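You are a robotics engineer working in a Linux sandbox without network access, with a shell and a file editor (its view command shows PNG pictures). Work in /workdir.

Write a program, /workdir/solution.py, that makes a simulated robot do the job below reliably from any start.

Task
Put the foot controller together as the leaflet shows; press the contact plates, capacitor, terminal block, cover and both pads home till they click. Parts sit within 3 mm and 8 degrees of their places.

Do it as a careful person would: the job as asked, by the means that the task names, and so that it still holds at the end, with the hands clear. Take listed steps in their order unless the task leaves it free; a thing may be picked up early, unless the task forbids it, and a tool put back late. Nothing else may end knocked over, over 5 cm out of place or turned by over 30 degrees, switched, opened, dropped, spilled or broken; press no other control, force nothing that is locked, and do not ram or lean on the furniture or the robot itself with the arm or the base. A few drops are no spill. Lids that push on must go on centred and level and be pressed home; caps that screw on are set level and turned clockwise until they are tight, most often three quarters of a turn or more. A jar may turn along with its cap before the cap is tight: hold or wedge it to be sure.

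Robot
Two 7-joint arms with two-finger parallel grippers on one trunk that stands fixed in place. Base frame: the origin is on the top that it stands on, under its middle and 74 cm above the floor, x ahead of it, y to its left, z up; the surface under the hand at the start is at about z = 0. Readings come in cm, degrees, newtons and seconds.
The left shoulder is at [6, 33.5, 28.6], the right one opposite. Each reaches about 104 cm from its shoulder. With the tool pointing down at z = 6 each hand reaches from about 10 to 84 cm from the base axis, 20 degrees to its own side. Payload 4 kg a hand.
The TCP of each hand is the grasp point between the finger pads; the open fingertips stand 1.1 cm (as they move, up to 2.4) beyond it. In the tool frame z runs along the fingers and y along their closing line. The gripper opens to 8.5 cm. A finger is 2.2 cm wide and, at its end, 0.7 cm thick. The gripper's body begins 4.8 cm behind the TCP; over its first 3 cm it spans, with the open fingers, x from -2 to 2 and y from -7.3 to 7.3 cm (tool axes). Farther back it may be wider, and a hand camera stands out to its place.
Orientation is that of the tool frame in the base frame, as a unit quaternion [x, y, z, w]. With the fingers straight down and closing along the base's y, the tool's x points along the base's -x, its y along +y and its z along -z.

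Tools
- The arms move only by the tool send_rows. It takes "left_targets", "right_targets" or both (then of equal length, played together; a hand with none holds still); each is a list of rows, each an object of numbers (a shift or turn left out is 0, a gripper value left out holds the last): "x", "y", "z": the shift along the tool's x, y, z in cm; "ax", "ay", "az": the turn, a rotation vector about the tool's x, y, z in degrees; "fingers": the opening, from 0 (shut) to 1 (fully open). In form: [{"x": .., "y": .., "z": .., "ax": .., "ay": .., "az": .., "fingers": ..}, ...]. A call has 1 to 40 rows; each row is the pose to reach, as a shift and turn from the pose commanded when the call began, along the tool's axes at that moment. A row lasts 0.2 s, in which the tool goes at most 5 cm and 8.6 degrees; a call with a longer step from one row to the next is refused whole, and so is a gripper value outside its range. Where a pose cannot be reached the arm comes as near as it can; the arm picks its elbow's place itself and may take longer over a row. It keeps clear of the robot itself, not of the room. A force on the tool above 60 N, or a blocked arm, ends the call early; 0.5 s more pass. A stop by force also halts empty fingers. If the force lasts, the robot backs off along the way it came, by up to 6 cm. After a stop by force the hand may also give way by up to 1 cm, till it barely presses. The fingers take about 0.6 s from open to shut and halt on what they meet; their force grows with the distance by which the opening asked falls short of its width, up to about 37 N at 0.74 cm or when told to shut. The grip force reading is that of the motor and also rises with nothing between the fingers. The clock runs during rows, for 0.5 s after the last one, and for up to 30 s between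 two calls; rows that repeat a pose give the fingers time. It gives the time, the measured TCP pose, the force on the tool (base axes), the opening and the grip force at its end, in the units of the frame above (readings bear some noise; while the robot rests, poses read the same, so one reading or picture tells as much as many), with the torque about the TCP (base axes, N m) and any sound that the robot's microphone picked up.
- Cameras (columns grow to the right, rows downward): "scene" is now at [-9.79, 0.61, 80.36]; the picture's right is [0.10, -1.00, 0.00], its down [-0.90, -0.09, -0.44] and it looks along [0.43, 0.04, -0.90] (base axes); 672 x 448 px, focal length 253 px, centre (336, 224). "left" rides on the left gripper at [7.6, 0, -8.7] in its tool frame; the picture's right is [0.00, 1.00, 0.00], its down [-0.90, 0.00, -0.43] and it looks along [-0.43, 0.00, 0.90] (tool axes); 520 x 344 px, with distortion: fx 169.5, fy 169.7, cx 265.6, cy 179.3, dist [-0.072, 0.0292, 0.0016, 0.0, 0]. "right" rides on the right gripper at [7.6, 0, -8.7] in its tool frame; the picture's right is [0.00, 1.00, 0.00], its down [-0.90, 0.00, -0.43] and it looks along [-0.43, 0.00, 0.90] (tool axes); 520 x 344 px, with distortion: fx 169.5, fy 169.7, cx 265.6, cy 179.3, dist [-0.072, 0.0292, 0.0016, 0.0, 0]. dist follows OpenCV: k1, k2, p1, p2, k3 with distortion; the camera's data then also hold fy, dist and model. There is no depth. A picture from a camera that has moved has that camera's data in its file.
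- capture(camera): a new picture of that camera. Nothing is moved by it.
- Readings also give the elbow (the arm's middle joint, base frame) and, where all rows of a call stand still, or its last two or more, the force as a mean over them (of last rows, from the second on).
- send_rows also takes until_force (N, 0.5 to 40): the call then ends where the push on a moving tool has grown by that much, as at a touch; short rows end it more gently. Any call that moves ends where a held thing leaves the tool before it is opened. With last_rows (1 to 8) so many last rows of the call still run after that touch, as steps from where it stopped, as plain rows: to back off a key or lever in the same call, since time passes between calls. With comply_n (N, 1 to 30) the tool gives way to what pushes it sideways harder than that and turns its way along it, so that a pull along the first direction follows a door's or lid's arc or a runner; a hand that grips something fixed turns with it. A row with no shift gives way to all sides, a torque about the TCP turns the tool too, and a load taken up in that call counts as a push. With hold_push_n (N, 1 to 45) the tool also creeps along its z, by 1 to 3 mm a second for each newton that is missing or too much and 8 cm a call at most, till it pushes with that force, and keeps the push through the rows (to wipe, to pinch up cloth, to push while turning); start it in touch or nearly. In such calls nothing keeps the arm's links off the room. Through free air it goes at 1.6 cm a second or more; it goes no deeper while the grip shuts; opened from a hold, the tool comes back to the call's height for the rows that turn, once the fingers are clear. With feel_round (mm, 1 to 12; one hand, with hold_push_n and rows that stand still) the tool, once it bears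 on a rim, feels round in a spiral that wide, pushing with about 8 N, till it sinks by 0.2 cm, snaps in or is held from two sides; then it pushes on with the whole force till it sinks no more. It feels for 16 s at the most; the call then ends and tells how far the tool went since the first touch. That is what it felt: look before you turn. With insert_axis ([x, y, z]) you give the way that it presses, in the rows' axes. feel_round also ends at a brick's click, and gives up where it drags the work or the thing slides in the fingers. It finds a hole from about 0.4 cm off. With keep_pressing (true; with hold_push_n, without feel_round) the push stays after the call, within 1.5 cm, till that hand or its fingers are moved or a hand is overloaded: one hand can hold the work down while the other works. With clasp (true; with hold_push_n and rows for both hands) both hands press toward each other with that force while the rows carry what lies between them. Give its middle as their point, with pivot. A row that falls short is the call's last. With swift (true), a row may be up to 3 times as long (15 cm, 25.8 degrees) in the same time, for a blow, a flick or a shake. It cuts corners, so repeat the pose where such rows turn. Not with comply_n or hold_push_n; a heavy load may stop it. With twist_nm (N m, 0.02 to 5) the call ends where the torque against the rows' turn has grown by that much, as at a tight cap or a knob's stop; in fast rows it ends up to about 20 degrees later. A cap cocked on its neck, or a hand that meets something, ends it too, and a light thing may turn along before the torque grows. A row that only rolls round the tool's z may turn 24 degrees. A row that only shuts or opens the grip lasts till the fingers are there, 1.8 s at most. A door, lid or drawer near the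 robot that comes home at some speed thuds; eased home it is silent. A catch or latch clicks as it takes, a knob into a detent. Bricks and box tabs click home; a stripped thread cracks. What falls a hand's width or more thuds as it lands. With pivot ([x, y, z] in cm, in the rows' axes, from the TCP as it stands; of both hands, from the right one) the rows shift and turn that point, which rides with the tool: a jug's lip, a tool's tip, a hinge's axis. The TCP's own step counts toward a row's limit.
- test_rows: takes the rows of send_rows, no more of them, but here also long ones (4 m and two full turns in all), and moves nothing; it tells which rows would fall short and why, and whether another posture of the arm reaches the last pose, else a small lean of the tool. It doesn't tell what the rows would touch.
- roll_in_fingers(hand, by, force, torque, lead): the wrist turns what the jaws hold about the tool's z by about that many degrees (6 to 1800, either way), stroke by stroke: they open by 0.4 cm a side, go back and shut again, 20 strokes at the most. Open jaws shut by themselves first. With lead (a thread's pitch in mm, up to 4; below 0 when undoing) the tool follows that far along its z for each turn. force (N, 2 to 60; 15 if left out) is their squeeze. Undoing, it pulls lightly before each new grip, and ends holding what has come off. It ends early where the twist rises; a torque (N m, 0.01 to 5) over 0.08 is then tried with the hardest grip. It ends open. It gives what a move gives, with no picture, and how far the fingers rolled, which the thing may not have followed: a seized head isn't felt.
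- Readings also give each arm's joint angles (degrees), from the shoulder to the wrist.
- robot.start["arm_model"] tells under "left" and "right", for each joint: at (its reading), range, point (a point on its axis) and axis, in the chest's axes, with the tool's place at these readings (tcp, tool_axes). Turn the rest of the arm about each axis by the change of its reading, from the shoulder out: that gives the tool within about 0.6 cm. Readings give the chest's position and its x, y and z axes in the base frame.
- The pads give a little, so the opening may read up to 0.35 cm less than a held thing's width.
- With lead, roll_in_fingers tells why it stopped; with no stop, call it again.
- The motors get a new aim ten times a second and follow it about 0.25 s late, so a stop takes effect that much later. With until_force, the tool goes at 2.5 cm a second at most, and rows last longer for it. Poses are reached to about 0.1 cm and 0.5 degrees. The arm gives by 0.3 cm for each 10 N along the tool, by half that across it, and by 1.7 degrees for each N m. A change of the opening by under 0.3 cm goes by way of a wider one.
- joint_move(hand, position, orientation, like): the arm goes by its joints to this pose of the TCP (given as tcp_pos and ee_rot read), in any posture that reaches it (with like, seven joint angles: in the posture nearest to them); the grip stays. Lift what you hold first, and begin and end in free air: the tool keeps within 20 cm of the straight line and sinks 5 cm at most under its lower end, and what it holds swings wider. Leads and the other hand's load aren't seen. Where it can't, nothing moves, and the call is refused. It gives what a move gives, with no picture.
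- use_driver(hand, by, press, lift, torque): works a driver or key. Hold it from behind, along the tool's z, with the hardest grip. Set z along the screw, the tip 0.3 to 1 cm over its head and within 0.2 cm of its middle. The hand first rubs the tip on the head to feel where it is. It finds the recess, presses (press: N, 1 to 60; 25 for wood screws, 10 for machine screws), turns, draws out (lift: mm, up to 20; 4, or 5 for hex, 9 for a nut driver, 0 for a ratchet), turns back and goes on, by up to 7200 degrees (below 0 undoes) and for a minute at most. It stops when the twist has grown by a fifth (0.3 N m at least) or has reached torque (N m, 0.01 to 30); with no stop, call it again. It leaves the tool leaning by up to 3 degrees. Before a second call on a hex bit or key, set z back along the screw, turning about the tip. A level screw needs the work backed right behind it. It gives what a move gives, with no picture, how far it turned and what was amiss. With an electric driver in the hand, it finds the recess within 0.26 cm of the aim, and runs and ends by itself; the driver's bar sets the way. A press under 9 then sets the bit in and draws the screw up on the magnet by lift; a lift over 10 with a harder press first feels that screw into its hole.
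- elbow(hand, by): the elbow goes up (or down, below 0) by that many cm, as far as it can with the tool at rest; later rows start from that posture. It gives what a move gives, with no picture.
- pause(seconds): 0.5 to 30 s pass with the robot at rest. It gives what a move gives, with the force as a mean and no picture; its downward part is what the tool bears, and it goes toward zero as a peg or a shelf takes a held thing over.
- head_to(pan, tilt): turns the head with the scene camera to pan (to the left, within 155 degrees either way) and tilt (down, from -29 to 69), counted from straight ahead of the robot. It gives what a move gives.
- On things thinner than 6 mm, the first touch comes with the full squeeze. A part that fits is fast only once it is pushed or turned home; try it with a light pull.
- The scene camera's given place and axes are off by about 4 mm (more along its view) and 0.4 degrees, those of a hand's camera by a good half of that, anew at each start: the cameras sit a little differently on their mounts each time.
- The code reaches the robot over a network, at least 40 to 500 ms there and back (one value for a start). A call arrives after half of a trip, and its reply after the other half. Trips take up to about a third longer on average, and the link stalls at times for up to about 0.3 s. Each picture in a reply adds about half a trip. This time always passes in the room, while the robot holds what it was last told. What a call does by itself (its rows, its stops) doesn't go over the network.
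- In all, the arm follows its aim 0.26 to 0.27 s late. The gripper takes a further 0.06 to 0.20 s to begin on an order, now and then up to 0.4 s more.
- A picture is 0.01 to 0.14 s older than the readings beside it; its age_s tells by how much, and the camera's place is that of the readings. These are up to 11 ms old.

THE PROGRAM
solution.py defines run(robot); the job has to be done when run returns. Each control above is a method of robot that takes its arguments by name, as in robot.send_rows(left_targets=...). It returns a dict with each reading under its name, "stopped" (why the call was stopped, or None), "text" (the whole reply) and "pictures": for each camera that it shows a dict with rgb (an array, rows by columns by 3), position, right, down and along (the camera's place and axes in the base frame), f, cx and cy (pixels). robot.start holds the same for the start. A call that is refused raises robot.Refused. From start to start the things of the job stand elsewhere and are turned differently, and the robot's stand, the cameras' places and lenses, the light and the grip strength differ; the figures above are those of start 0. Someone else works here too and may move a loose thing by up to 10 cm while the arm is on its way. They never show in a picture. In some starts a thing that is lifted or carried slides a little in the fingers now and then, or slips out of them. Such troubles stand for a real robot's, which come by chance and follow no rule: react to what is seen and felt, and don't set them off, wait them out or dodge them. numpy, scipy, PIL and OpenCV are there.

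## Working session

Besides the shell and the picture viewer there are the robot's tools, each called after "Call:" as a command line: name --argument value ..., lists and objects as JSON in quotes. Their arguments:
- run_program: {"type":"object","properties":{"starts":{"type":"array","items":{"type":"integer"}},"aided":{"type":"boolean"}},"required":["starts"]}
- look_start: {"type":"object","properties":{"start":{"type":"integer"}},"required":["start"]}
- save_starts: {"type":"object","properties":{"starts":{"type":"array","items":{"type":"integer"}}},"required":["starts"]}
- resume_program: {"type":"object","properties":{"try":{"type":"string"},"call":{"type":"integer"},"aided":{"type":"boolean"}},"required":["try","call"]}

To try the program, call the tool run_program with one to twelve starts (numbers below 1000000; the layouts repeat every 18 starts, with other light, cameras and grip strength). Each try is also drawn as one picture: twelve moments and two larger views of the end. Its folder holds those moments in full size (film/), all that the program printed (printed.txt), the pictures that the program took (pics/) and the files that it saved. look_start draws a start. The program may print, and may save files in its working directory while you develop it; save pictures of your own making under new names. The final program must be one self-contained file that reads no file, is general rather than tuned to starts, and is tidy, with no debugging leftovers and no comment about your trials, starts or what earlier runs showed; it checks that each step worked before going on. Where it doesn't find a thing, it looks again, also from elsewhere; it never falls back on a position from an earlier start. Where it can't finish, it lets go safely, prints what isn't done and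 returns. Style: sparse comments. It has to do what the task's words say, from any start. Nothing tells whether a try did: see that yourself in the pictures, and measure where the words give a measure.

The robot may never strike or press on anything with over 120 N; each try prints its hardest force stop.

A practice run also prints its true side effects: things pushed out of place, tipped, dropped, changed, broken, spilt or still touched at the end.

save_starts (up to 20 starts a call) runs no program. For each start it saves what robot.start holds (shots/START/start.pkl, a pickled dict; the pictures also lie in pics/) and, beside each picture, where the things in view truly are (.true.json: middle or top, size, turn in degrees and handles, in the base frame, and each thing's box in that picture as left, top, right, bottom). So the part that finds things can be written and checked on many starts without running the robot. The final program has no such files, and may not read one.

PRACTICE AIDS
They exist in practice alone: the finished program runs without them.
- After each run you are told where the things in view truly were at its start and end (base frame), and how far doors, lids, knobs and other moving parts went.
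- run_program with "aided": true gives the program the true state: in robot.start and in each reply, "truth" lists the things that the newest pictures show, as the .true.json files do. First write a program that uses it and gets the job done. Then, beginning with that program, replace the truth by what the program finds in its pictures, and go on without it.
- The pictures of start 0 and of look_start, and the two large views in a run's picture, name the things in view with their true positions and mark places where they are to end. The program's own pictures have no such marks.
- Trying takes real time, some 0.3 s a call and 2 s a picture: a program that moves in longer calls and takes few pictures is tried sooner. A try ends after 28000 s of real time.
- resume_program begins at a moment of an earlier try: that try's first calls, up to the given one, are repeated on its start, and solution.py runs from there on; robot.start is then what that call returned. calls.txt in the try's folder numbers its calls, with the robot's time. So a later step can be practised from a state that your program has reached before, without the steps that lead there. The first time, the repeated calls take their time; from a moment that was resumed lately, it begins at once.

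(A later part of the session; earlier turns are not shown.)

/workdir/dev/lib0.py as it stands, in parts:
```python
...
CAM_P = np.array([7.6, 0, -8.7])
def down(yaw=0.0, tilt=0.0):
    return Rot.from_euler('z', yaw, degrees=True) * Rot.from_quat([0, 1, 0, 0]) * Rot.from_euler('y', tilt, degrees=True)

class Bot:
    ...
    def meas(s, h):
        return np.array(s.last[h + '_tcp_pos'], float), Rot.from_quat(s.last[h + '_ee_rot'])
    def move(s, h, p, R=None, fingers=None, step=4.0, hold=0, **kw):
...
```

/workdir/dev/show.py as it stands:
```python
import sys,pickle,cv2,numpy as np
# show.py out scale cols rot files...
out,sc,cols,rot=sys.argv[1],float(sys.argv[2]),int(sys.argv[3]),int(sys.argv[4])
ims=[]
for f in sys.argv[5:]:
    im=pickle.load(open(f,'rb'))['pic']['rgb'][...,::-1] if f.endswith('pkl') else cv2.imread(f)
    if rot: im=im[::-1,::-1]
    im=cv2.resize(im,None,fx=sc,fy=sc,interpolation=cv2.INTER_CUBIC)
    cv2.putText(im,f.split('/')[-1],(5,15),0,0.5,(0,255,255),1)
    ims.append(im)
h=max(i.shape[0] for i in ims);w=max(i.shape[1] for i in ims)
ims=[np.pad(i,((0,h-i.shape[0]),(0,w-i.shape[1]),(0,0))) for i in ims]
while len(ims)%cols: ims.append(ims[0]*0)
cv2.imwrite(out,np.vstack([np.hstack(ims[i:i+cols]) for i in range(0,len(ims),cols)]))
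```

```bash
cd /workdir; cut -c1-200 runs/004_start0/printed.txt | head -70
```

```text
move right [23.78 13.29  9.  ] err [0.072 0.109 0.11 ] [ 0.02 -0.31  0.1 ] None [] 2.2 [83.6, 40.7, 8.7, 92.7, 12.5, 49.6, 73.8]
move right [23.78 13.29  5.36] err [0.072 0.039 0.047] [ 0.04 -0.2   0.09] None [] 3.4 [84.0, 44.2, 9.5, 94.4, 12.1, 44.5, 73.3]
move right [23.78 13.29  9.  ] err [0.032 0.119 0.2  ] [ 0.16 -0.22  0.11] None [] 4.4 [83.6, 40.5, 8.8, 92.9, 12.3, 49.4, 74.2]
move right [20.63 14.5   9.  ] err [0.155 0.162 0.07 ] [ 0.02  0.14 -0.22] None [] 6.2 [101.6, 51.3, 13.9, 84.3, 28.4, 64.9, 50.8]
move right [20.63 14.5   5.52] err [ 0.005  0.022 -0.061] [-0.02  0.15 -0.11] None [] 7.5 [101.6, 54.8, 13.6, 85.0, 28.7, 61.5, 48.3]
move right [20.63 14.5   9.  ] err [-0.025 -0.098  0.08 ] [ 0.14  0.38 -0.07] None [] 8.5 [101.4, 50.9, 13.1, 85.0, 29.0, 64.7, 50.2]
move right [13.29  8.62  9.  ] err [-0.081  0.038  0.02 ] [-0.07 -0.15 -0.19] None [] 11.5 [90.8, 41.4, 20.1, 93.5, -16.0, 63.2, 4.3]
move right [13.29  8.62  5.36] err [ 0.019 -0.102 -0.123] [-0.03  0.02 -0.11] None [] 12.8 [89.7, 44.9, 18.6, 95.1, -17.1, 58.0, 5.5]
move right [13.29  8.62  9.  ] err [-0.151  0.028  0.02 ] [ 0.19 -0.1  -0.11] None [] 13.9 [90.3, 41.2, 19.1, 93.8, -15.5, 62.7, 4.0]
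move right [14.5  11.77  9.  ] err [ 0.022  0.025 -0.04 ] [-0.05 -0.12  0.15] None [] 15.5 [82.5, 63.5, 16.2, 55.6, -15.2, 102.7, 1.4]
move right [14.5  11.77  5.52] err [-0.208 -0.005 -0.161] [ 0.04 -0.06  0.12] None [] 16.7 [83.0, 66.5, 16.9, 56.1, -16.4, 99.5, 2.1]
move right [14.5  11.77  9.  ] err [-0.068 -0.085 -0.09 ] [ 0.13 -0.18  0.08] None [] 17.7 [82.9, 63.3, 16.8, 56.1, -15.5, 102.4, 1.7]
move right [26.4   6.88  9.  ] err [-0.02  -0.173  0.01 ] [-0.03  0.1   0.15] None [] 19.3 [76.7, 42.8, 16.7, 89.6, -5.2, 62.5, 30.1]
move right [26.4   6.88  5.06] err [-0.28  -0.173 -0.023] [-0.11  0.02  0.16] None [] 20.5 [76.5, 46.5, 15.7, 91.1, -5.7, 57.3, 29.6]
move right [26.4   6.88  9.  ] err [-0.19  -0.093  0.02 ] [0.06 0.01 0.08] None [] 21.5 [77.4, 42.8, 17.3, 89.7, -5.6, 62.4, 30.1]
move right [26.4  10.25  9.  ] err [-0.09  -0.019  0.   ] [-0.02 -0.03 -0.08] None [] 23.0 [78.9, 65.2, 18.5, 51.9, -1.1, 101.5, 24.8]
move right [26.4  10.25  5.22] err [ 0.04  -0.039  0.109] [-0.02 -0.08 -0.23] None [] 24.3 [78.6, 68.3, 17.9, 52.0, -1.5, 98.4, 24.0]
move right [26.4  10.25  9.  ] err [0.06  0.051 0.13 ] [ 0.05 -0.16 -0.2 ] None [] 25.2 [78.5, 65.2, 17.8, 51.5, -0.6, 101.8, 24.5]
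move right [34.52 15.    9.  ] err [-0.037  0.05   0.04 ] [ 0.14 -0.06 -0.21] None [] 28.2 [65.6, 42.6, -2.1, 88.5, 21.8, 44.9, 97.8]
move right [34.52 15.    5.06] err [-0.017  0.01  -0.213] [ 0.13 -0.17 -0.1 ] None [] 29.5 [66.2, 46.5, -1.1, 90.1, 23.5, 39.7, 95.3]
move right [34.52 15.    9.  ] err [-0.027  0.04  -0.17 ] [ 0.11 -0.06  0.01] None [] 30.4 [65.1, 42.8, -2.8, 88.5, 22.7, 44.8, 97.3]
move right [31.15 15.    9.  ] err [-0.061  0.08  -0.17 ] [ 0.04  0.12 -0.11] None [] 32.0 [97.2, 46.7, 21.3, 99.3, 41.4, 38.3, 63.4]
move right [31.15 15.    5.22] err [-0.021 -0.11  -0.021] [ 0.04  0.12 -0.11] None [] 33.2 [97.7, 51.0, 22.2, 100.0, 42.8, 34.3, 59.3]
move right [31.15 15.    9.  ] err [-0.011  0.07  -0.03 ] [ 0.15  0.12 -0.07] None [] 34.4 [96.7, 46.4, 20.6, 99.3, 42.1, 38.6, 62.9]
move right [34.52  7.    9.  ] err [-0.087  0.07   0.01 ] [ 0.34 -0.17  0.04] None [] 35.8 [61.2, 35.6, -2.3, 104.1, 25.5, 35.8, 96.8]
move right [34.52  7.    5.06] err [-0.197  0.    -0.093] [ 0.23 -0.06  0.03] None [] 37.0 [63.6, 40.0, 1.1, 105.6, 25.8, 29.8, 95.3]
move right [34.52  7.    9.  ] err [-0.067  0.04  -0.08 ] [ 0.34 -0.06  0.04] None [] 38.0 [61.7, 35.6, -1.4, 104.1, 24.5, 35.5, 97.7]
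move right [31.15  7.    9.  ] err [-0.071  0.06  -0.06 ] [ 0.04  0.23 -0.11] None [] 39.5 [102.5, 42.1, 29.2, 115.4, 47.5, 27.8, 55.8]
move right [31.15  7.    5.22] err [-0.131  0.04  -0.001] [ 0.08  0.23 -0.22] None [] 40.7 [103.7, 48.0, 30.9, 115.9, 49.4, 22.7, 50.5]
move right [31.15  7.    9.  ] err [-0.111  0.12   0.18 ] [ 0.19  0.38 -0.18] None [] 41.7 [102.1, 41.6, 28.4, 115.4, 48.2, 28.5, 55.3]
move right [26.4  -1.12  9.  ] err [-0.07   0.087  0.02 ] [0.22 0.01 0.08] None [] 44.7 [76.8, 36.3, 20.6, 104.8, -5.3, 53.6, 35.1]
move right [26.4  -1.12  5.06] err [-0.02   0.047 -0.073] [ 0.13 -0.06  0.17] None [] 46.0 [76.4, 40.9, 20.3, 106.2, -7.5, 47.9, 36.6]
move right [26.4  -1.12  9.  ] err [-0.2    0.157  0.03 ] [ 0.3  -0.05  0.25] None [] 46.9 [77.3, 36.2, 21.0, 104.9, -5.7, 53.5, 35.4]
move right [26.4   2.25  9.  ] err [-0.12   0.081  0.03 ] [ 0.23 -0.19 -0.28] None [] 48.3 [81.6, 56.3, 23.3, 75.1, -1.6, 87.3, 28.5]
move right [26.4   2.25  5.22] err [-0.25   0.151 -0.071] [ 0.05 -0.16 -0.2 ] None [] 49.5 [81.2, 59.9, 22.2, 75.3, -2.3, 83.8, 27.5]
move right [26.4   2.25  9.  ] err [-0.19   0.191 -0.04 ] [ 0.34 -0.24 -0.17] None [] 50.6 [81.8, 56.4, 23.5, 75.0, -1.8, 87.4, 28.6]
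move right [30.5 18.8  9. ] err [0.063 0.116 0.03 ] [ 0.09 -0.13 -0.02] None [] 52.4 [77.1, 53.4, 12.6, 65.2, 3.0, 69.8, 57.8]
move right [30.5  18.8   5.06] err [-0.007 -0.094 -0.033] [ 0.04  0.02 -0.04] None [] 53.6 [76.9, 56.2, 12.0, 67.4, 3.1, 65.0, 56.9]
move right [30.5 18.8  9. ] err [-0.107 -0.174 -0.15 ] [ 0.14 -0.03 -0.03] None [] 54.6 [76.8, 53.0, 11.7, 66.4, 3.7, 69.0, 57.3]
move right [28.42 21.46  9.  ] err [ 0.385 -0.717  0.   ] [ 4.59  3.31 -0.09] None [] 56.0 [85.2, 67.5, 17.4, 42.3, 10.7, 92.8, 51.2]
move right [28.42 21.46  5.22] err [ 0.195 -0.457 -0.071] [ 4.5   3.35 -0.12] None [] 57.2 [85.4, 70.8, 17.8, 42.2, 9.7, 90.1, 49.9]
move right [28.42 21.46  9.  ] err [ 0.305 -0.787 -0.09 ] [ 4.64  3.41 -0.1 ] None [] 58.2 [85.3, 67.4, 17.7, 42.8, 10.5, 92.5, 51.2]
move right [31.9 30.2  9. ] err [-2.746 -8.617  0.02 ] [ -1.89 -19.12 -80.62] None [] 61.5 [101.8, 81.4, 86.0, 48.6, -48.4, 96.6, 86.2]
move right [31.9  30.2   5.06] err [-1.796 -9.437  0.277] [ -1.74 -19.19 -80.59] None [] 62.7 [101.9, 82.7, 81.1, 52.1, -46.2, 90.8, 85.7]
move right [31.9 30.2  9. ] err [-2.556 -8.587  0.   ] [ -1.78 -19.04 -80.57] None [] 63.7 [101.3, 79.6, 81.1, 48.5, -44.0, 94.6, 84.7]
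move right [29.24 28.12  9.  ] err [ 0.067 -6.485 -0.04 ] [ -0.46   8.   -81.34] None [] 64.5 [101.2, 79.7, 81.1, 48.3, -44.0, 94.8, 84.6]
move right [29.24 28.12  5.22] err [-0.213 -6.305  0.029] [ -0.46   8.   -81.34] None [] 66.4 [99.6, 77.6, 65.2, 48.6, -31.9, 87.6, 77.5]
move right [29.24 28.12  9.  ] err [ 0.107 -6.415  0.1  ] [ -0.4    8.18 -81.27] None [] 71.7 [64.5, 74.5, -57.0, 44.9, 73.5, 106.7, 36.3]
move right [37.08 31.73  9.  ] err [ -3.266 -17.188  -0.96 ] [ -0.39   8.12 -81.65] None [] 73.5 [29.4, 67.2, -73.9, 87.2, 74.6, 78.2, 55.5]
move right [37.08 31.73  5.06] err [ -3.636 -17.088  -0.973] [ -0.39   8.12 -81.65] None [] 74.8 [30.2, 70.6, -71.9, 88.8, 78.3, 75.6, 52.7]
move right [37.08 31.73  9.  ] err [ -3.156 -17.468  -0.91 ] [ -0.29   8.19 -81.64] None [] 75.8 [29.0, 66.9, -73.8, 87.7, 74.5, 77.8, 55.4]
move right [35.92 28.56  9.  ] err [ -5.315 -13.534  -0.66 ] [ -0.65   8.22 -81.45] None [] 77.2 [49.2, 63.5, -61.0, 91.9, 84.3, 88.0, 34.3]
move right [35.92 28.56  5.22] err [ -5.655 -13.074  -0.541] [ -0.65   8.08 -81.6 ] None [] 78.4 [50.5, 67.5, -59.3, 91.7, 87.4, 86.9, 31.5]
move right [35.92 28.56  9.  ] err [ -5.305 -13.384  -0.68 ] [ -0.55   8.14 -81.56] None [] 79.4 [49.3, 63.5, -60.8, 91.7, 84.4, 87.9, 34.3]
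move right [41.93 21.32  9.  ] err [-17.578 -13.064  -0.54 ] [ -0.37   8.18 -81.38] None [] 82.4 [30.6, 63.3, -67.8, 87.5, 49.1, 78.8, -25.5]
move right [41.93 21.32  5.06] err [-17.988 -12.954  -0.513] [ -0.51   8.22 -81.23] None [] 83.6 [31.9, 66.2, -64.8, 88.9, 51.4, 74.6, -26.6]
move right [41.93 21.32  9.  ] err [-17.698 -13.254  -0.57 ] [ -0.23   8.29 -81.29] None [] 84.6 [30.5, 63.1, -67.8, 88.1, 49.0, 78.3, -25.6]
move right [38.76 22.48  9.  ] err [-13.714 -11.075  -0.34 ] [ -0.43   8.28 -81.84] None [] 86.0 [51.0, 75.9, -57.9, 47.0, 43.5, 112.6, -11.1]
move right [38.76 22.48  5.22] err [-14.034 -10.505  -0.361] [ -0.35   8.07 -81.68] None [] 87.2 [52.1, 79.0, -56.3, 46.2, 44.4, 109.7, -10.5]
move right [38.76 22.48  9.  ] err [-13.574 -10.885  -0.35 ] [ -0.33   8.18 -81.71] None [] 88.5 [51.5, 75.6, -56.4, 46.4, 42.7, 112.4, -10.3]
move right [31.52 16.47  9.  ] err [-13.494   1.098   0.86 ] [ -0.62   8.09 -81.52] None [] 91.5 [37.8, 52.8, -47.4, 87.8, 17.9, 51.6, -93.5]
move right [31.52 16.47  5.06] err [-13.874   1.518   0.847] [ -0.68   8.2  -81.4 ] None [] 92.7 [39.0, 56.8, -46.1, 88.7, 20.7, 47.3, -94.4]
move right [31.52 16.47  9.  ] err [-13.204   1.238   0.85 ] [ -0.56   8.28 -81.3 ] None [] 93.9 [37.5, 53.2, -47.8, 87.3, 18.3, 52.0, -93.3]
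move right [32.68 19.64  9.  ] err [-11.345  -2.656   0.58 ] [ -0.46   8.25 -81.74] None [] 95.3 [23.6, 70.9, -58.4, 76.3, 9.6, 64.4, -75.9]
move right [32.68 19.64  5.22] err [-11.765  -2.296   0.449] [ -0.47   8.18 -81.84] None [] 96.5 [24.8, 74.1, -56.2, 76.3, 10.5, 61.4, -74.1]
move right [32.68 19.64  9.  ] err [-11.315  -2.606   0.63 ] [ -0.33   7.99 -81.85] None [] 97.5 [23.7, 70.7, -58.3, 76.3, 9.7, 64.4, -76.1]
move right [42.02 35.5   9.  ] err [ -3.717 -25.35   -1.79 ] [ -0.49   8.02 -81.43] None [] 100.9 [29.3, 67.8, -63.6, 69.4, 55.6, 85.8, 10.3]
move right [42.02 35.5   5.06] err [ -4.117 -25.01   -1.643] [ -0.47   8.01 -81.59] None [] 102.1 [30.2, 70.5, -61.3, 70.6, 56.9, 82.0, 9.0]
move right [42.02 35.5   9.  ] err [ -3.827 -25.32   -1.65 ] [ -0.35   8.01 -81.58] None [] 103.1 [29.3, 67.6, -63.6, 69.6, 55.4, 85.7, 10.0]
move right [38.65 35.5   9.  ] err [ -0.811 -22.01   -1.51 ] [ -0.5    8.15 -81.55] None [] 104.6 [56.1, 80.5, -49.7, 24.6, 59.6, 116.9, 27.4]
```

```bash
cd /workdir; R=runs/004_start0; python3 dev/show.py tmp/a.png 1.9 2 1 $R/block_t0.pkl $R/block_s0.pkl $R/block_s1.pkl $R/bases_s0.pkl
```

```text
(no output)
```

View /workdir/tmp/a.png

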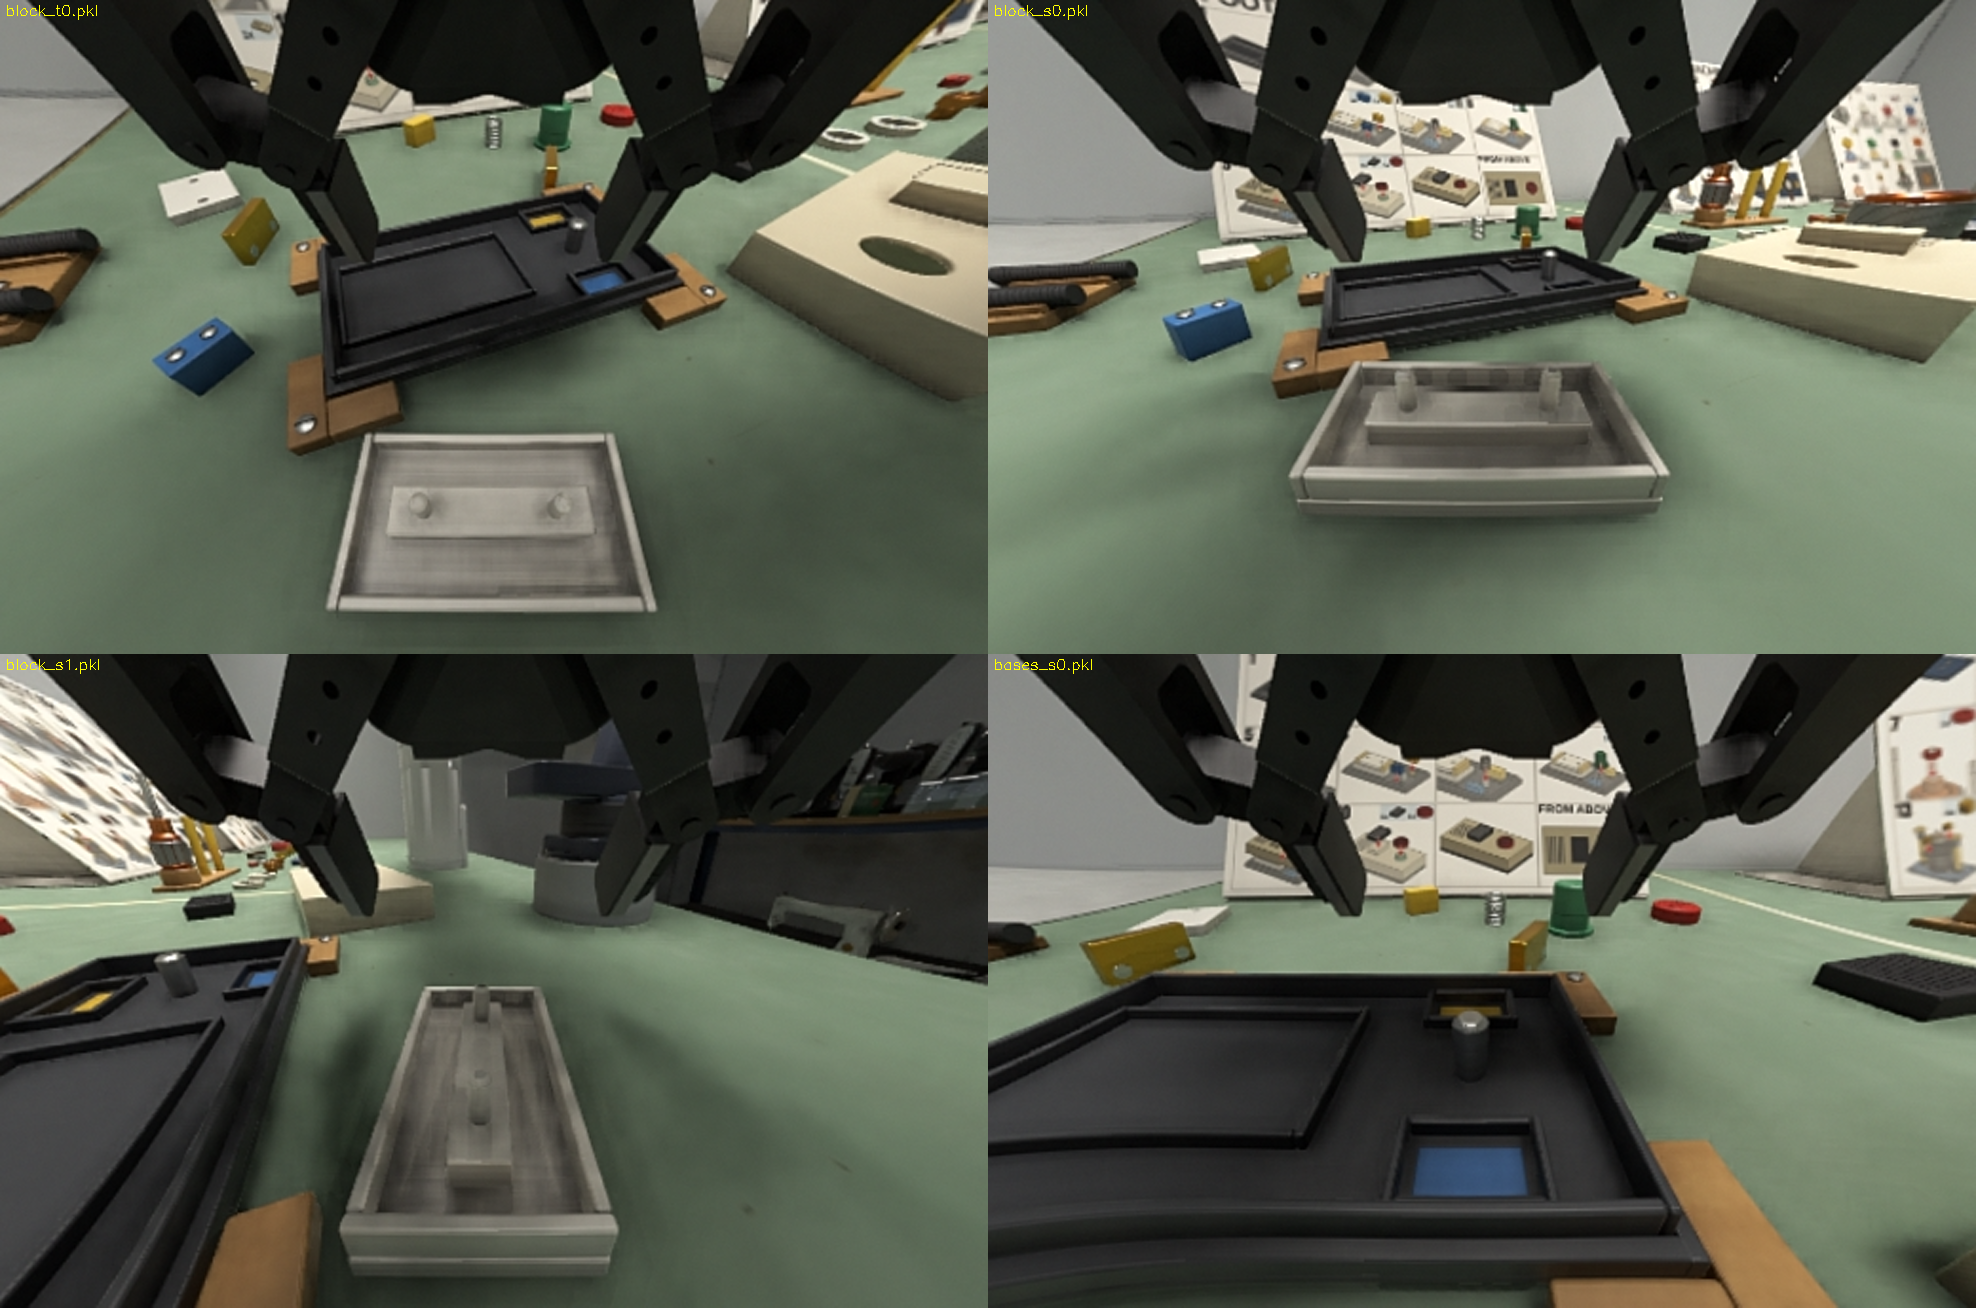

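```bash
cd /workdir; python3 -c "
import pickle,cv2,numpy as np,glob,os
from scipy.spatial.transform import Rotation as Rot
np.set_printoptions(precision=2,suppress=True,linewidth=200)
M=Rot.from_euler('xyz',[-25.46,0,90],degrees=True).as_matrix()
for f in sorted(glob.glob('runs/004_start0/*.pkl'),key=lambda f:pickle.load(open(f,'rb'))['last']['clock'])[:36]:
    D=pickle.load(open(f,'rb'));d=D['last'];p=D['pic'];h='right'
    R=Rot.from_quat(d[h+'_ee_rot']).as_matrix()
    Rc=np.array([p['right'],p['down'],p['along']]).T
    Rt=Rc@M.T
    print(f[16:],R.T@(p['position']-d[h+'_tcp_pos']),Rot.from_matrix(Rt@R.T).as_rotvec(degrees=True), p['position']-Rt@[7.6,0,-8.7]- d[h+'_tcp_pos'],d[h+'_tcp_pos'],d['left_tcp_pos'])
"
```

```text
block_t0.pkl [ 7.51 -0.14 -8.66] [ 0.04  0.09 -0.02] [ 0.03 -0.17 -0.04] [23.85, 13.33, 5.41] [43.57, 49.74, 26.88]
block_s0.pkl [ 7.52 -0.14 -8.65] [ 0.1   0.13 -0.09] [ 0.02 -0.18 -0.02] [20.64, 14.52, 5.46] [43.56, 49.74, 26.88]
block_t1.pkl [ 7.44  0.03 -8.66] [ 0.11  0.04 -0.01] [-0.03 -0.15 -0.02] [13.31, 8.52, 5.24] [43.57, 49.74, 26.88]
block_s1.pkl [ 7.49  0.09 -8.58] [-0.03  0.04 -0.03] [ 0.02 -0.18 -0.01] [14.29, 11.76, 5.36] [43.56, 49.74, 26.88]
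basep_t0.pkl [ 7.43  0.02 -8.63] [ 0.09  0.08 -0.12] [-0.   -0.18 -0.04] [26.12, 6.71, 5.04] [43.56, 49.74, 26.88]
basep_s0.pkl [ 7.51 -0.01 -8.57] [-0.    0.09 -0.04] [-0.02 -0.16 -0.04] [26.44, 10.21, 5.33] [43.57, 49.74, 26.88]
basep_t1.pkl [ 7.58 -0.15 -8.7 ] [ 0.04  0.02 -0.02] [ 0.02 -0.15 -0.  ] [34.5, 15.01, 4.85] [43.57, 49.74, 26.88]
basep_s1.pkl [ 7.59 -0.11 -8.67] [ 0.08  0.06 -0.09] [ 0.03 -0.13 -0.03] [31.13, 14.89, 5.2] [43.57, 49.74, 26.88]
bases_t0.pkl [ 7.57 -0.12 -8.7 ] [ 0.01  0.17 -0.01] [ 0.01 -0.12 -0.03] [34.32, 7.0, 4.97] [43.57, 49.74, 26.88]
bases_s0.pkl [ 7.57 -0.12 -8.67] [-0.02  0.01 -0.03] [ 0.04 -0.13 -0.01] [31.02, 7.04, 5.22] [43.56, 49.74, 26.88]
bases_t1.pkl [ 7.42 -0.03 -8.63] [0.04 0.14 0.  ] [-0.04 -0.18 -0.02] [26.38, -1.07, 4.99] [43.56, 49.74, 26.88]
bases_s1.pkl [ 7.47 -0.   -8.58] [ 0.09  0.04 -0.04] [-0.01 -0.17 -0.03] [26.15, 2.4, 5.15] [43.57, 49.73, 26.88]
term_t0.pkl [ 7.44 -0.06 -8.63] [-0.02  0.05 -0.06] [ 0.04 -0.18 -0.03] [30.49, 18.71, 5.03] [43.56, 49.74, 26.88]
term_s0.pkl [ 7.5  -0.11 -8.62] [ 0.09  0.01 -0.01] [-0.01 -0.16 -0.02] [28.62, 21.0, 5.15] [43.56, 49.74, 26.88]
term_t1.pkl [ 7.5  -0.1  -8.64] [ 0.03  0.09 -0.05] [ 0.01 -0.16 -0.01] [30.1, 20.76, 5.34] [43.56, 49.74, 26.88]
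term_s1.pkl [ 7.47 -0.09 -8.64] [ 0.05  0.1  -0.03] [ 0.03 -0.17  0.  ] [29.03, 21.82, 5.25] [43.57, 49.74, 26.88]
cont_t0.pkl [ 7.55 -0.18 -8.7 ] [0.08 0.06 0.05] [-0.   -0.17 -0.02] [33.44, 14.64, 4.09] [43.57, 49.74, 26.88]
cont_s0.pkl [ 7.56 -0.19 -8.67] [0.1  0.06 0.01] [ 0.01 -0.18 -0.02] [30.27, 15.49, 4.68] [43.56, 49.74, 26.88]
cont_t1.pkl [ 7.45  0.06 -8.65] [ 0.02  0.03 -0.09] [ 0.01 -0.16 -0.03] [23.94, 8.37, 4.55] [43.57, 49.74, 26.88]
cont_s1.pkl [ 7.49  0.03 -8.6 ] [ 0.05  0.18 -0.1 ] [-0.02 -0.15 -0.01] [24.73, 11.97, 4.86] [43.56, 49.74, 26.88]
cont_t2.pkl [ 7.6   0.14 -8.71] [0.11 0.05 0.04] [-0.03 -0.14  0.01] [17.65, 17.99, 5.91] [43.57, 49.73, 26.88]
cont_s2.pkl [ 7.61  0.15 -8.71] [0.06 0.13 0.02] [-0.02 -0.15  0.02] [20.91, 17.34, 5.67] [43.57, 49.74, 26.88]
rod_t0.pkl [ 7.45 -0.03 -8.62] [ 0.    0.05 -0.04] [-0.02 -0.17 -0.05] [37.9, 10.49, 3.42] [43.56, 49.74, 26.88]
rod_s0.pkl [ 7.47  0.01 -8.61] [ 0.07  0.09 -0.12] [ 0.01 -0.16 -0.02] [37.45, 13.79, 3.67] [43.56, 49.74, 26.88]
rod_t1.pkl [ 7.61 -0.13 -8.7 ] [ 0.09 -0.   -0.04] [ 0.01 -0.12 -0.01] [44.7, 19.62, 3.25] [43.57, 49.73, 26.88]
rod_s1.pkl [ 7.59 -0.16 -8.7 ] [0.05 0.06 0.01] [ 0.03 -0.15 -0.02] [41.37, 19.27, 3.66] [43.56, 49.74, 26.88]
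plate_t0.pkl [ 7.58 -0.14 -8.67] [0.08 0.   0.05] [ 0.04 -0.12 -0.04] [39.19, 10.48, 3.03] [43.56, 49.74, 26.88]
plate_s0.pkl [ 7.56 -0.15 -8.7 ] [ 0.03  0.16 -0.05] [ 0.04 -0.15 -0.02] [35.75, 10.04, 3.52] [43.57, 49.73, 26.88]
cap_t0.pkl [ 7.61 -0.12 -8.68] [ 0.06  0.07 -0.07] [ 0.03 -0.12 -0.04] [22.24, 5.59, 4.46] [43.56, 49.74, 26.88]
cap_s0.pkl [ 7.61 -0.15 -8.72] [ 0.08  0.1  -0.04] [ 0.03 -0.15 -0.02] [19.13, 4.72, 5.04] [43.57, 49.73, 26.88]
spring_t0.pkl [ 7.6  -0.12 -8.68] [-0.    0.07 -0.04] [ 0.01 -0.12 -0.04] [16.49, 6.64, 5.34] [43.57, 49.73, 26.88]
spring_s0.pkl [ 7.59 -0.18 -8.73] [0.09 0.09 0.04] [ 0.01 -0.17  0.  ] [14.09, 5.86, 9.4] [43.57, 49.74, 26.88]
plunger_t0.pkl [ 7.57 -0.14 -8.68] [ 0.02  0.09 -0.04] [ 0.04 -0.14 -0.04] [12.3, 7.48, 10.08] [43.57, 49.74, 26.88]
plunger_s0.pkl [ 7.61 -0.15 -8.69] [ 0.05 -0.02 -0.04] [ 0.02 -0.15 -0.02] [10.46, 6.8, 13.67] [43.57, 49.74, 26.89]
toe_t0.pkl [ 7.58 -0.13 -8.7 ] [ 0.07  0.05 -0.05] [ 0.03 -0.13 -0.02] [8.97, 4.87, 17.27] [43.56, 49.74, 26.88]
toe_s0.pkl [ 7.6  -0.13 -8.72] [ 0.08  0.07 -0.07] [ 0.01 -0.14 -0.  ] [8.85, 4.38, 21.18] [43.57, 49.74, 26.88]
```

```bash
cd /workdir; cat dev/lib0.py > solution.py; cat >> solution.py <<'EOF'
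def run(robot):
    np.set_printoptions(precision=2, suppress=True)
    b = Bot(robot)
    M = Rot.from_euler('xyz', [-25.46, 0, 90], degrees=True).as_matrix()
    def rep(tag):
        p = robot.capture(camera='right')['pictures']['right']
        Rt = np.array([p['right'], p['down'], p['along']]).T @ M.T
        print(tag, b.cmd['right'][0], 'read', b.meas('right')[0] - b.cmd['right'][0], 'cam', p['position'] - Rt @ CAM_P - b.cmd['right'][0], (Rot.from_matrix(Rt) * b.cmd['right'][1].inv()).as_rotvec(degrees=True), b.last['right_force'], b.last['clock'])
    import builtins
    def mv(*a, **k):
        pr = builtins.print; builtins.print = lambda *a, **k: None
        b.move(*a, **k); builtins.print = pr
    r = robot.test_rows(right_targets=[{'z': 10}, {'z': 10, 'x': -80}]); print(r)
    r = robot.test_rows(right_targets=[{'z': 10}, {'z': 10, 'az': -120}]); print(r)
    r = robot.test_rows(right_targets=[{'z': 10}]); print(r)
    r = robot.test_rows(right_targets=[{'y': 45}]); print(r)
    mv('right', [33, 12, 10], down()); rep('a')
    for i in range(2): b.last = robot.pause(seconds=1); rep('pause')
    for i in range(2): mv('right', [33, 12, 10]); rep('same')
    for i in range(1, 9): mv('right', [33 + .04 * i, 12, 10]); rep('x')
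    for i in range(7, -1, -1): mv('right', [33 + .04 * i, 12, 10]); rep('x')
    for i in range(1, 7): mv('right', [33, 12 + .04 * i, 10]); rep('y')
    for i in range(5, -1, -1): mv('right', [33, 12 + .04 * i, 10]); rep('y')
    for i in range(1, 9): mv('right', [33, 12, 10 - .4 * i]); rep('z')
    for i in range(3):
        mv('right', [33, 12, 10]); rep('up')
        mv('right', [33, 12, 7], step=.3); rep('dn')
    r = robot.joint_move(hand='right', position=[33, 0, 20], orientation=list(down(150).as_quat())); print(r['text'])
EOF
```

```text
(no output)
```

Call:
run_program --starts '[0]'

```text
start 0: the program ran to its end; ended at 65 s after 99 calls; force stops 0; side effects: none; picture: runs/005_start0/film.png
truly, at the start (base frame, cm): porcelain block middle [16.2, 16.2, 1.3], turned -111.0 degrees; carbon rod middle [31.4, 35.5, 1.4], turned -90.0 degrees; carbon rod middle [36.4, 35.5, 1.4], turned -90.0 degrees; porcelain plate middle [42.1, 28.7, 0.4], turned 19.0 degrees; return spring middle [42.6, 5.4, 1.1], turned -77.0 degrees; plunger middle [40.9, 0.4, 1.7], turned -98.0 degrees; contact plate middle [34.4, 4.3, 1.1], turned 62.0 degrees; contact plate middle [34.3, 24.1, 1.1], turned -110.0 degrees; capacitor middle [45.8, 11.3, 1.0], turned 121.0 degrees; terminal block middle [25.5, 25.2, 0.9], turned -52.0 degrees; controller cover middle [19.5, -9.8, 2.0], turned 101.0 degrees; toe pad middle [44.0, -9.1, 0.6], turned -74.0 degrees; heel pad middle [31.8, -12.3, 0.6], turned 14.0 degrees; folded blue t-shirt middle [23.6, 53.5, 3.1], turned -89.0 degrees; controller leaflet middle [59.9, 10.8, 13.3], turned -89.0 degrees; folded blue t-shirt middle [23.9, 53.9, 1.0], turned -91.0 degrees
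truly, at the end (base frame, cm): porcelain block middle [16.2, 16.2, 1.3], turned -111.0 degrees; carbon rod middle [31.4, 35.5, 1.4], turned -90.0 degrees; carbon rod middle [36.4, 35.5, 1.4], turned -90.0 degrees; porcelain plate middle [42.1, 28.7, 0.4], turned 19.0 degrees; return spring middle [42.6, 5.4, 1.1], turned -77.0 degrees; plunger middle [40.9, 0.4, 1.7], turned -98.0 degrees; contact plate middle [34.4, 4.3, 1.1], turned 62.0 degrees; contact plate middle [34.3, 24.1, 1.1], turned -110.0 degrees; capacitor middle [45.8, 11.3, 1.0], turned 121.0 degrees; terminal block middle [25.5, 25.2, 0.9], turned -52.0 degrees; controller cover middle [19.5, -9.8, 2.0], turned 101.0 degrees; toe pad middle [44.0, -9.1, 0.6], turned -74.0 degrees; heel pad middle [31.8, -12.3, 0.6], turned 14.0 degrees; controller base middle [26.4, 12.0, 1.3], turned -90.0 degrees; controller leaflet middle [59.9, 10.8, 13.3], turned -89.0 degrees; folded blue t-shirt middle [23.6, 53.5, 3.1], turned -89.0 degrees
05  0.02] [ 0.14  0.04 -0.06] [-0.6, -0.9, -0.9] 33.4
y [33.   12.04 10.  ] read [-0.05  0.02  0.04] cam [-0.03 -0.11  0.02] [ 0.14  0.04 -0.06] [0.4, -0.2, -0.5] 34.3
y [33. 12. 10.] read [-0.06  0.07  0.04] cam [-0.04 -0.06  0.02] [ 0.13  0.04 -0.06] [0.7, 0.9, -0.8] 35.3
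z [33.  12.   9.6] read [-0.03  0.08  0.01] cam [-0.02 -0.06 -0.05] [ 0.11  0.06 -0.07] [-0.3, -0.4, 0.4] 36.3
z [33.  12.   9.2] read [-0.07  0.06 -0.03] cam [-0.03 -0.07 -0.05] [ 0.08  0.06 -0.06] [0.6, -0.6, 0.6] 37.3
z [33.  12.   8.8] read [-0.08  0.06 -0.01] cam [-0.03 -0.07 -0.04] [ 0.12  0.06 -0.05] [0.8, -0.4, 0.1] 38.3
z [33.  12.   8.4] read [-0.17  0.08 -0.05] cam [-0.13 -0.04 -0.08] [ 0.09  0.07 -0.05] [-0.2, 0.2, -0.4] 39.2
z [33. 12.  8.] read [-0.11  0.07 -0.02] cam [-0.08 -0.06 -0.08] [ 0.08  0.08 -0.05] [0.6, 0.1, -0.4] 40.2
z [33.  12.   7.6] read [-0.1   0.08 -0.04] cam [-0.07 -0.07 -0.07] [ 0.11  0.07 -0.05] [0.0, 0.9, 0.2] 41.2
z [33.  12.   7.2] read [-0.05  0.   -0.05] cam [-0.05 -0.14 -0.08] [ 0.09  0.06 -0.07] [-0.7, 1.1, -0.3] 42.2
z [33.  12.   6.8] read [-0.08  0.02 -0.05] cam [-0.04 -0.13 -0.07] [ 0.1   0.06 -0.06] [-0.2, 0.5, -0.2] 43.1
up [33. 12. 10.] read [-0.13 -0.13 -0.06] cam [-0.09 -0.27 -0.02] [ 0.18  0.   -0.05] [1.0, -0.3, 0.8] 44.1
dn [33. 12.  7.] read [-0.05 -0.01  0.01] cam [-0.   -0.15 -0.03] [ 0.07  0.07 -0.06] [-0.3, 0.5, -0.5] 46.8
up [33. 12. 10.] read [-0.11 -0.03  0.08] cam [-0.07 -0.15  0.07] [ 0.21  0.01 -0.06] [0.2, -0.4, -0.3] 47.8
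dn [33. 12.  7.] read [-0.08 -0.09  0.04] cam [-0.04 -0.24 -0.01] [ 0.09  0.08 -0.06] [0.2, -1.0, 0.2] 50.6
up [33. 12. 10.] read [ 0.09 -0.02  0.05] cam [ 0.06 -0.16 -0.01] [ 0.17  0.05 -0.05] [0.9, 0.5, 0.1] 51.6
dn [33. 12.  7.] read [-0.08 -0.02  0.  ] cam [-0.05 -0.18 -0.03] [ 0.1   0.06 -0.06] [-0.3, 0.0, 0.2] 54.3
clock: 64.7
left_tcp_pos: [43.57, 49.74, 26.88]
left_ee_rot: [0.0, 1.0, 0.0, 0.0]
left_force: [1.2, 0.0, -0.3]
left_moment: [0.02, -0.05, 0.03]
left_opening: 8.55
left_grip_force: 0.1
left_joint angles: [4.2, 18.0, 38.1, 95.6, -11.7, 70.4, -143.5]
left_elbow: [19.25, 32.95, 68.33]
right_tcp_pos: [32.99, 0.0, 19.97]
right_ee_rot: [0.966, -0.258, 0.0, 0.001]
right_force: [-0.2, 0.1, -0.4]
right_moment: [-0.01, -0.02, 0.02]
right_opening: 8.54
right_grip_force: 0.0
right_joint angles: [74.2, 24.1, 33.1, 100.4, -14.8, 59.9, -65.8]
right_elbow: [11.39, -16.02, 66.96]
chest position: [0.0, 0.01, 28.57]
chest axes: [[1.0, 0.0, 0.0], [0.0, 1.0, 0.0], [0.0, 0.0, 1.0]]
head pan, tilt: [5.6, 64.1]
```

```bash
cd /workdir; head -42 runs/005_start0/printed.txt
```

```text
{'stopped': None, 'text': 'right hand would fall short: row 2 (row 2: joint 4 at its end (1 is at the shoulder); short by 52.0 cm and 0.0 degrees; no clear posture reaches the last pose from here)', 'right hand would fall short': 'row 2 (row 2: joint 4 at its end (1 is at the shoulder); short by 52.0 cm and 0.0 degrees; no clear posture reaches the last pose from here)', 'pictures': {}}
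{'stopped': None, 'text': 'right hand would fall short: row 2 (row 2: joint 6, 7 at its end (1 is at the shoulder); short by 0.1 cm and 17.0 degrees; another posture of the arm reaches the last pose)', 'right hand would fall short': 'row 2 (row 2: joint 6, 7 at its end (1 is at the shoulder); short by 0.1 cm and 17.0 degrees; another posture of the arm reaches the last pose)', 'pictures': {}}
{'stopped': None, 'text': 'every row is in reach', 'every row is in reach': '', 'pictures': {}}
{'stopped': None, 'text': 'right hand would fall short: row 1 (row 1: the arm is stretched; short by 24.0 cm and 0.0 degrees; no clear posture reaches the last pose from here)', 'right hand would fall short': 'row 1 (row 1: the arm is stretched; short by 24.0 cm and 0.0 degrees; no clear posture reaches the last pose from here)', 'pictures': {}}
a [33. 12. 10.] read [-0.05  0.18 -0.04] cam [-0.05  0.04 -0.09] [ 0.01  0.06 -0.05] [0.6, -0.3, 0.8] 2.2
pause [33. 12. 10.] read [-0.05  0.14  0.01] cam [-0.03  0.03 -0.01] [ 0.13  0.06 -0.07] [0.0, -0.2, -0.8] 4.0
pause [33. 12. 10.] read [-0.05  0.14  0.01] cam [-0.03  0.03 -0.01] [ 0.12  0.05 -0.07] [0.3, 0.0, 0.0] 5.7
same [33. 12. 10.] read [-0.05  0.14  0.01] cam [-0.03  0.03 -0.01] [ 0.12  0.06 -0.07] [-0.2, 0.0, 0.0] 6.7
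same [33. 12. 10.] read [-0.05  0.14  0.01] cam [-0.03  0.03 -0.01] [ 0.13  0.05 -0.07] [0.3, 0.6, -1.0] 7.7
x [33.04 12.   10.  ] read [0.02 0.16 0.02] cam [ 0.02  0.03 -0.03] [ 0.11  0.08 -0.06] [0.2, -0.4, 0.4] 8.6
x [33.08 12.   10.  ] read [-0.04  0.06  0.01] cam [ 0.   -0.07 -0.06] [ 0.12  0.06 -0.06] [-0.6, 0.7, 0.6] 9.6
x [33.12 12.   10.  ] read [-0.08  0.06  0.02] cam [-0.04 -0.07 -0.05] [ 0.12  0.06 -0.06] [-0.4, 0.0, -0.2] 10.6
x [33.16 12.   10.  ] read [ 0.    0.06 -0.02] cam [ 0.01 -0.08 -0.05] [ 0.11  0.07 -0.07] [0.0, 0.0, 0.0] 11.5
x [33.2 12.  10. ] read [ 0.07 -0.02 -0.03] cam [ 0.08 -0.17 -0.07] [ 0.12  0.05 -0.06] [0.1, 0.3, -0.7] 12.5
x [33.24 12.   10.  ] read [ 0.02 -0.01 -0.02] cam [ 0.03 -0.17 -0.06] [ 0.12  0.04 -0.07] [-1.0, -0.3, 0.1] 13.5
x [33.28 12.   10.  ] read [-0.06  0.07 -0.04] cam [-0.01 -0.05 -0.08] [ 0.1   0.04 -0.06] [0.3, 0.5, -0.3] 14.5
x [33.32 12.   10.  ] read [-0.09  0.07 -0.04] cam [-0.05 -0.06 -0.08] [ 0.11  0.04 -0.07] [-0.3, 0.5, 1.1] 15.5
x [33.28 12.   10.  ] read [-0.05  0.07 -0.04] cam [-0.01 -0.06 -0.08] [ 0.11  0.04 -0.07] [0.2, -0.3, 0.5] 16.5
x [33.24 12.   10.  ] read [-0.01  0.07 -0.04] cam [ 0.03 -0.06 -0.08] [ 0.11  0.04 -0.07] [0.4, 0.2, 0.4] 17.5
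x [33.2 12.  10. ] read [-0.05 -0.04 -0.02] cam [-0.04 -0.15 -0.07] [ 0.12  0.05 -0.06] [0.0, 0.2, 0.2] 18.5
x [33.16 12.   10.  ] read [-0.12 -0.05 -0.03] cam [-0.1  -0.18 -0.07] [ 0.12  0.06 -0.05] [-0.4, -0.4, 0.5] 19.5
x [33.12 12.   10.  ] read [-0.07 -0.05 -0.02] cam [-0.05 -0.18 -0.07] [ 0.12  0.06 -0.06] [0.0, 0.3, 0.5] 20.4
x [33.08 12.   10.  ] read [-0.02 -0.04  0.1 ] cam [ 0.01 -0.17  0.03] [ 0.13  0.06 -0.06] [0.0, 0.1, -0.2] 21.4
x [33.04 12.   10.  ] read [0.   0.05 0.06] cam [ 0.04 -0.08  0.03] [ 0.1   0.06 -0.06] [0.2, 0.4, 0.2] 22.4
x [33. 12. 10.] read [0.04 0.05 0.05] cam [ 0.08 -0.09  0.04] [ 0.11  0.06 -0.06] [1.0, -0.3, -0.1] 23.4
y [33.   12.04 10.  ] read [ 0.04  0.01 -0.04] cam [ 0.06 -0.13 -0.09] [ 0.1   0.08 -0.06] [0.0, 0.0, 0.0] 24.4
y [33.   12.08 10.  ] read [ 0.05 -0.02 -0.02] cam [ 0.06 -0.17 -0.07] [ 0.11  0.06 -0.06] [0.1, 0.3, -0.4] 25.4
y [33.   12.12 10.  ] read [ 0.02  0.05 -0.06] cam [ 0.06 -0.07 -0.09] [ 0.08  0.06 -0.05] [0.3, -0.3, 0.0] 26.4
y [33.   12.16 10.  ] read [ 0.02  0.01 -0.06] cam [ 0.06 -0.12 -0.09] [ 0.09  0.05 -0.05] [-0.1, -0.1, -0.2] 27.3
y [33.  12.2 10. ] read [ 0.02 -0.03 -0.06] cam [ 0.06 -0.15 -0.09] [ 0.1   0.05 -0.05] [-0.1, 0.4, 0.7] 28.3
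y [33.   12.24 10.  ] read [-0.09  0.03 -0.04] cam [-0.05 -0.12 -0.09] [ 0.12  0.06 -0.06] [0.2, 0.6, 0.0] 29.3
y [33.  12.2 10. ] read [-0.09  0.07 -0.04] cam [-0.05 -0.08 -0.08] [ 0.13  0.06 -0.06] [-0.4, 0.0, -0.6] 30.3
y [33.   12.16 10.  ] read [-0.08  0.11 -0.04] cam [-0.05 -0.05 -0.08] [ 0.12  0.06 -0.06] [-1.0, 0.6, 0.0] 31.2
y [33.   12.12 10.  ] read [-0.09  0.15 -0.04] cam [-0.05  0.   -0.08] [ 0.12  0.06 -0.06] [-0.2, -0.6, -1.1] 32.2
y [33.   12.08 10.  ] read [-0.07  0.09  0.06] cam [-0.03 -0.05  0.02] [ 0.14  0.04 -0.06] [-0.6, -0.9, -0.9] 33.4
y [33.   12.04 10.  ] read [-0.05  0.02  0.04] cam [-0.03 -0.11  0.02] [ 0.14  0.04 -0.06] [0.4, -0.2, -0.5] 34.3
y [33. 12. 10.] read [-0.06  0.07  0.04] cam [-0.04 -0.06  0.02] [ 0.13  0.04 -0.06] [0.7, 0.9, -0.8] 35.3
z [33.  12.   9.6] read [-0.03  0.08  0.01] cam [-0.02 -0.06 -0.05] [ 0.11  0.06 -0.07] [-0.3, -0.4, 0.4] 36.3
z [33.  12.   9.2] read [-0.07  0.06 -0.03] cam [-0.03 -0.07 -0.05] [ 0.08  0.06 -0.06] [0.6, -0.6, 0.6] 37.3
z [33.  12.   8.8] read [-0.08  0.06 -0.01] cam [-0.03 -0.07 -0.04] [ 0.12  0.06 -0.05] [0.8, -0.4, 0.1] 38.3
z [33.  12.   8.4] read [-0.17  0.08 -0.05] cam [-0.13 -0.04 -0.08] [ 0.09  0.07 -0.05] [-0.2, 0.2, -0.4] 39.2
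z [33. 12.  8.] read [-0.11  0.07 -0.02] cam [-0.08 -0.06 -0.08] [ 0.08  0.08 -0.05] [0.6, 0.1, -0.4] 40.2
```

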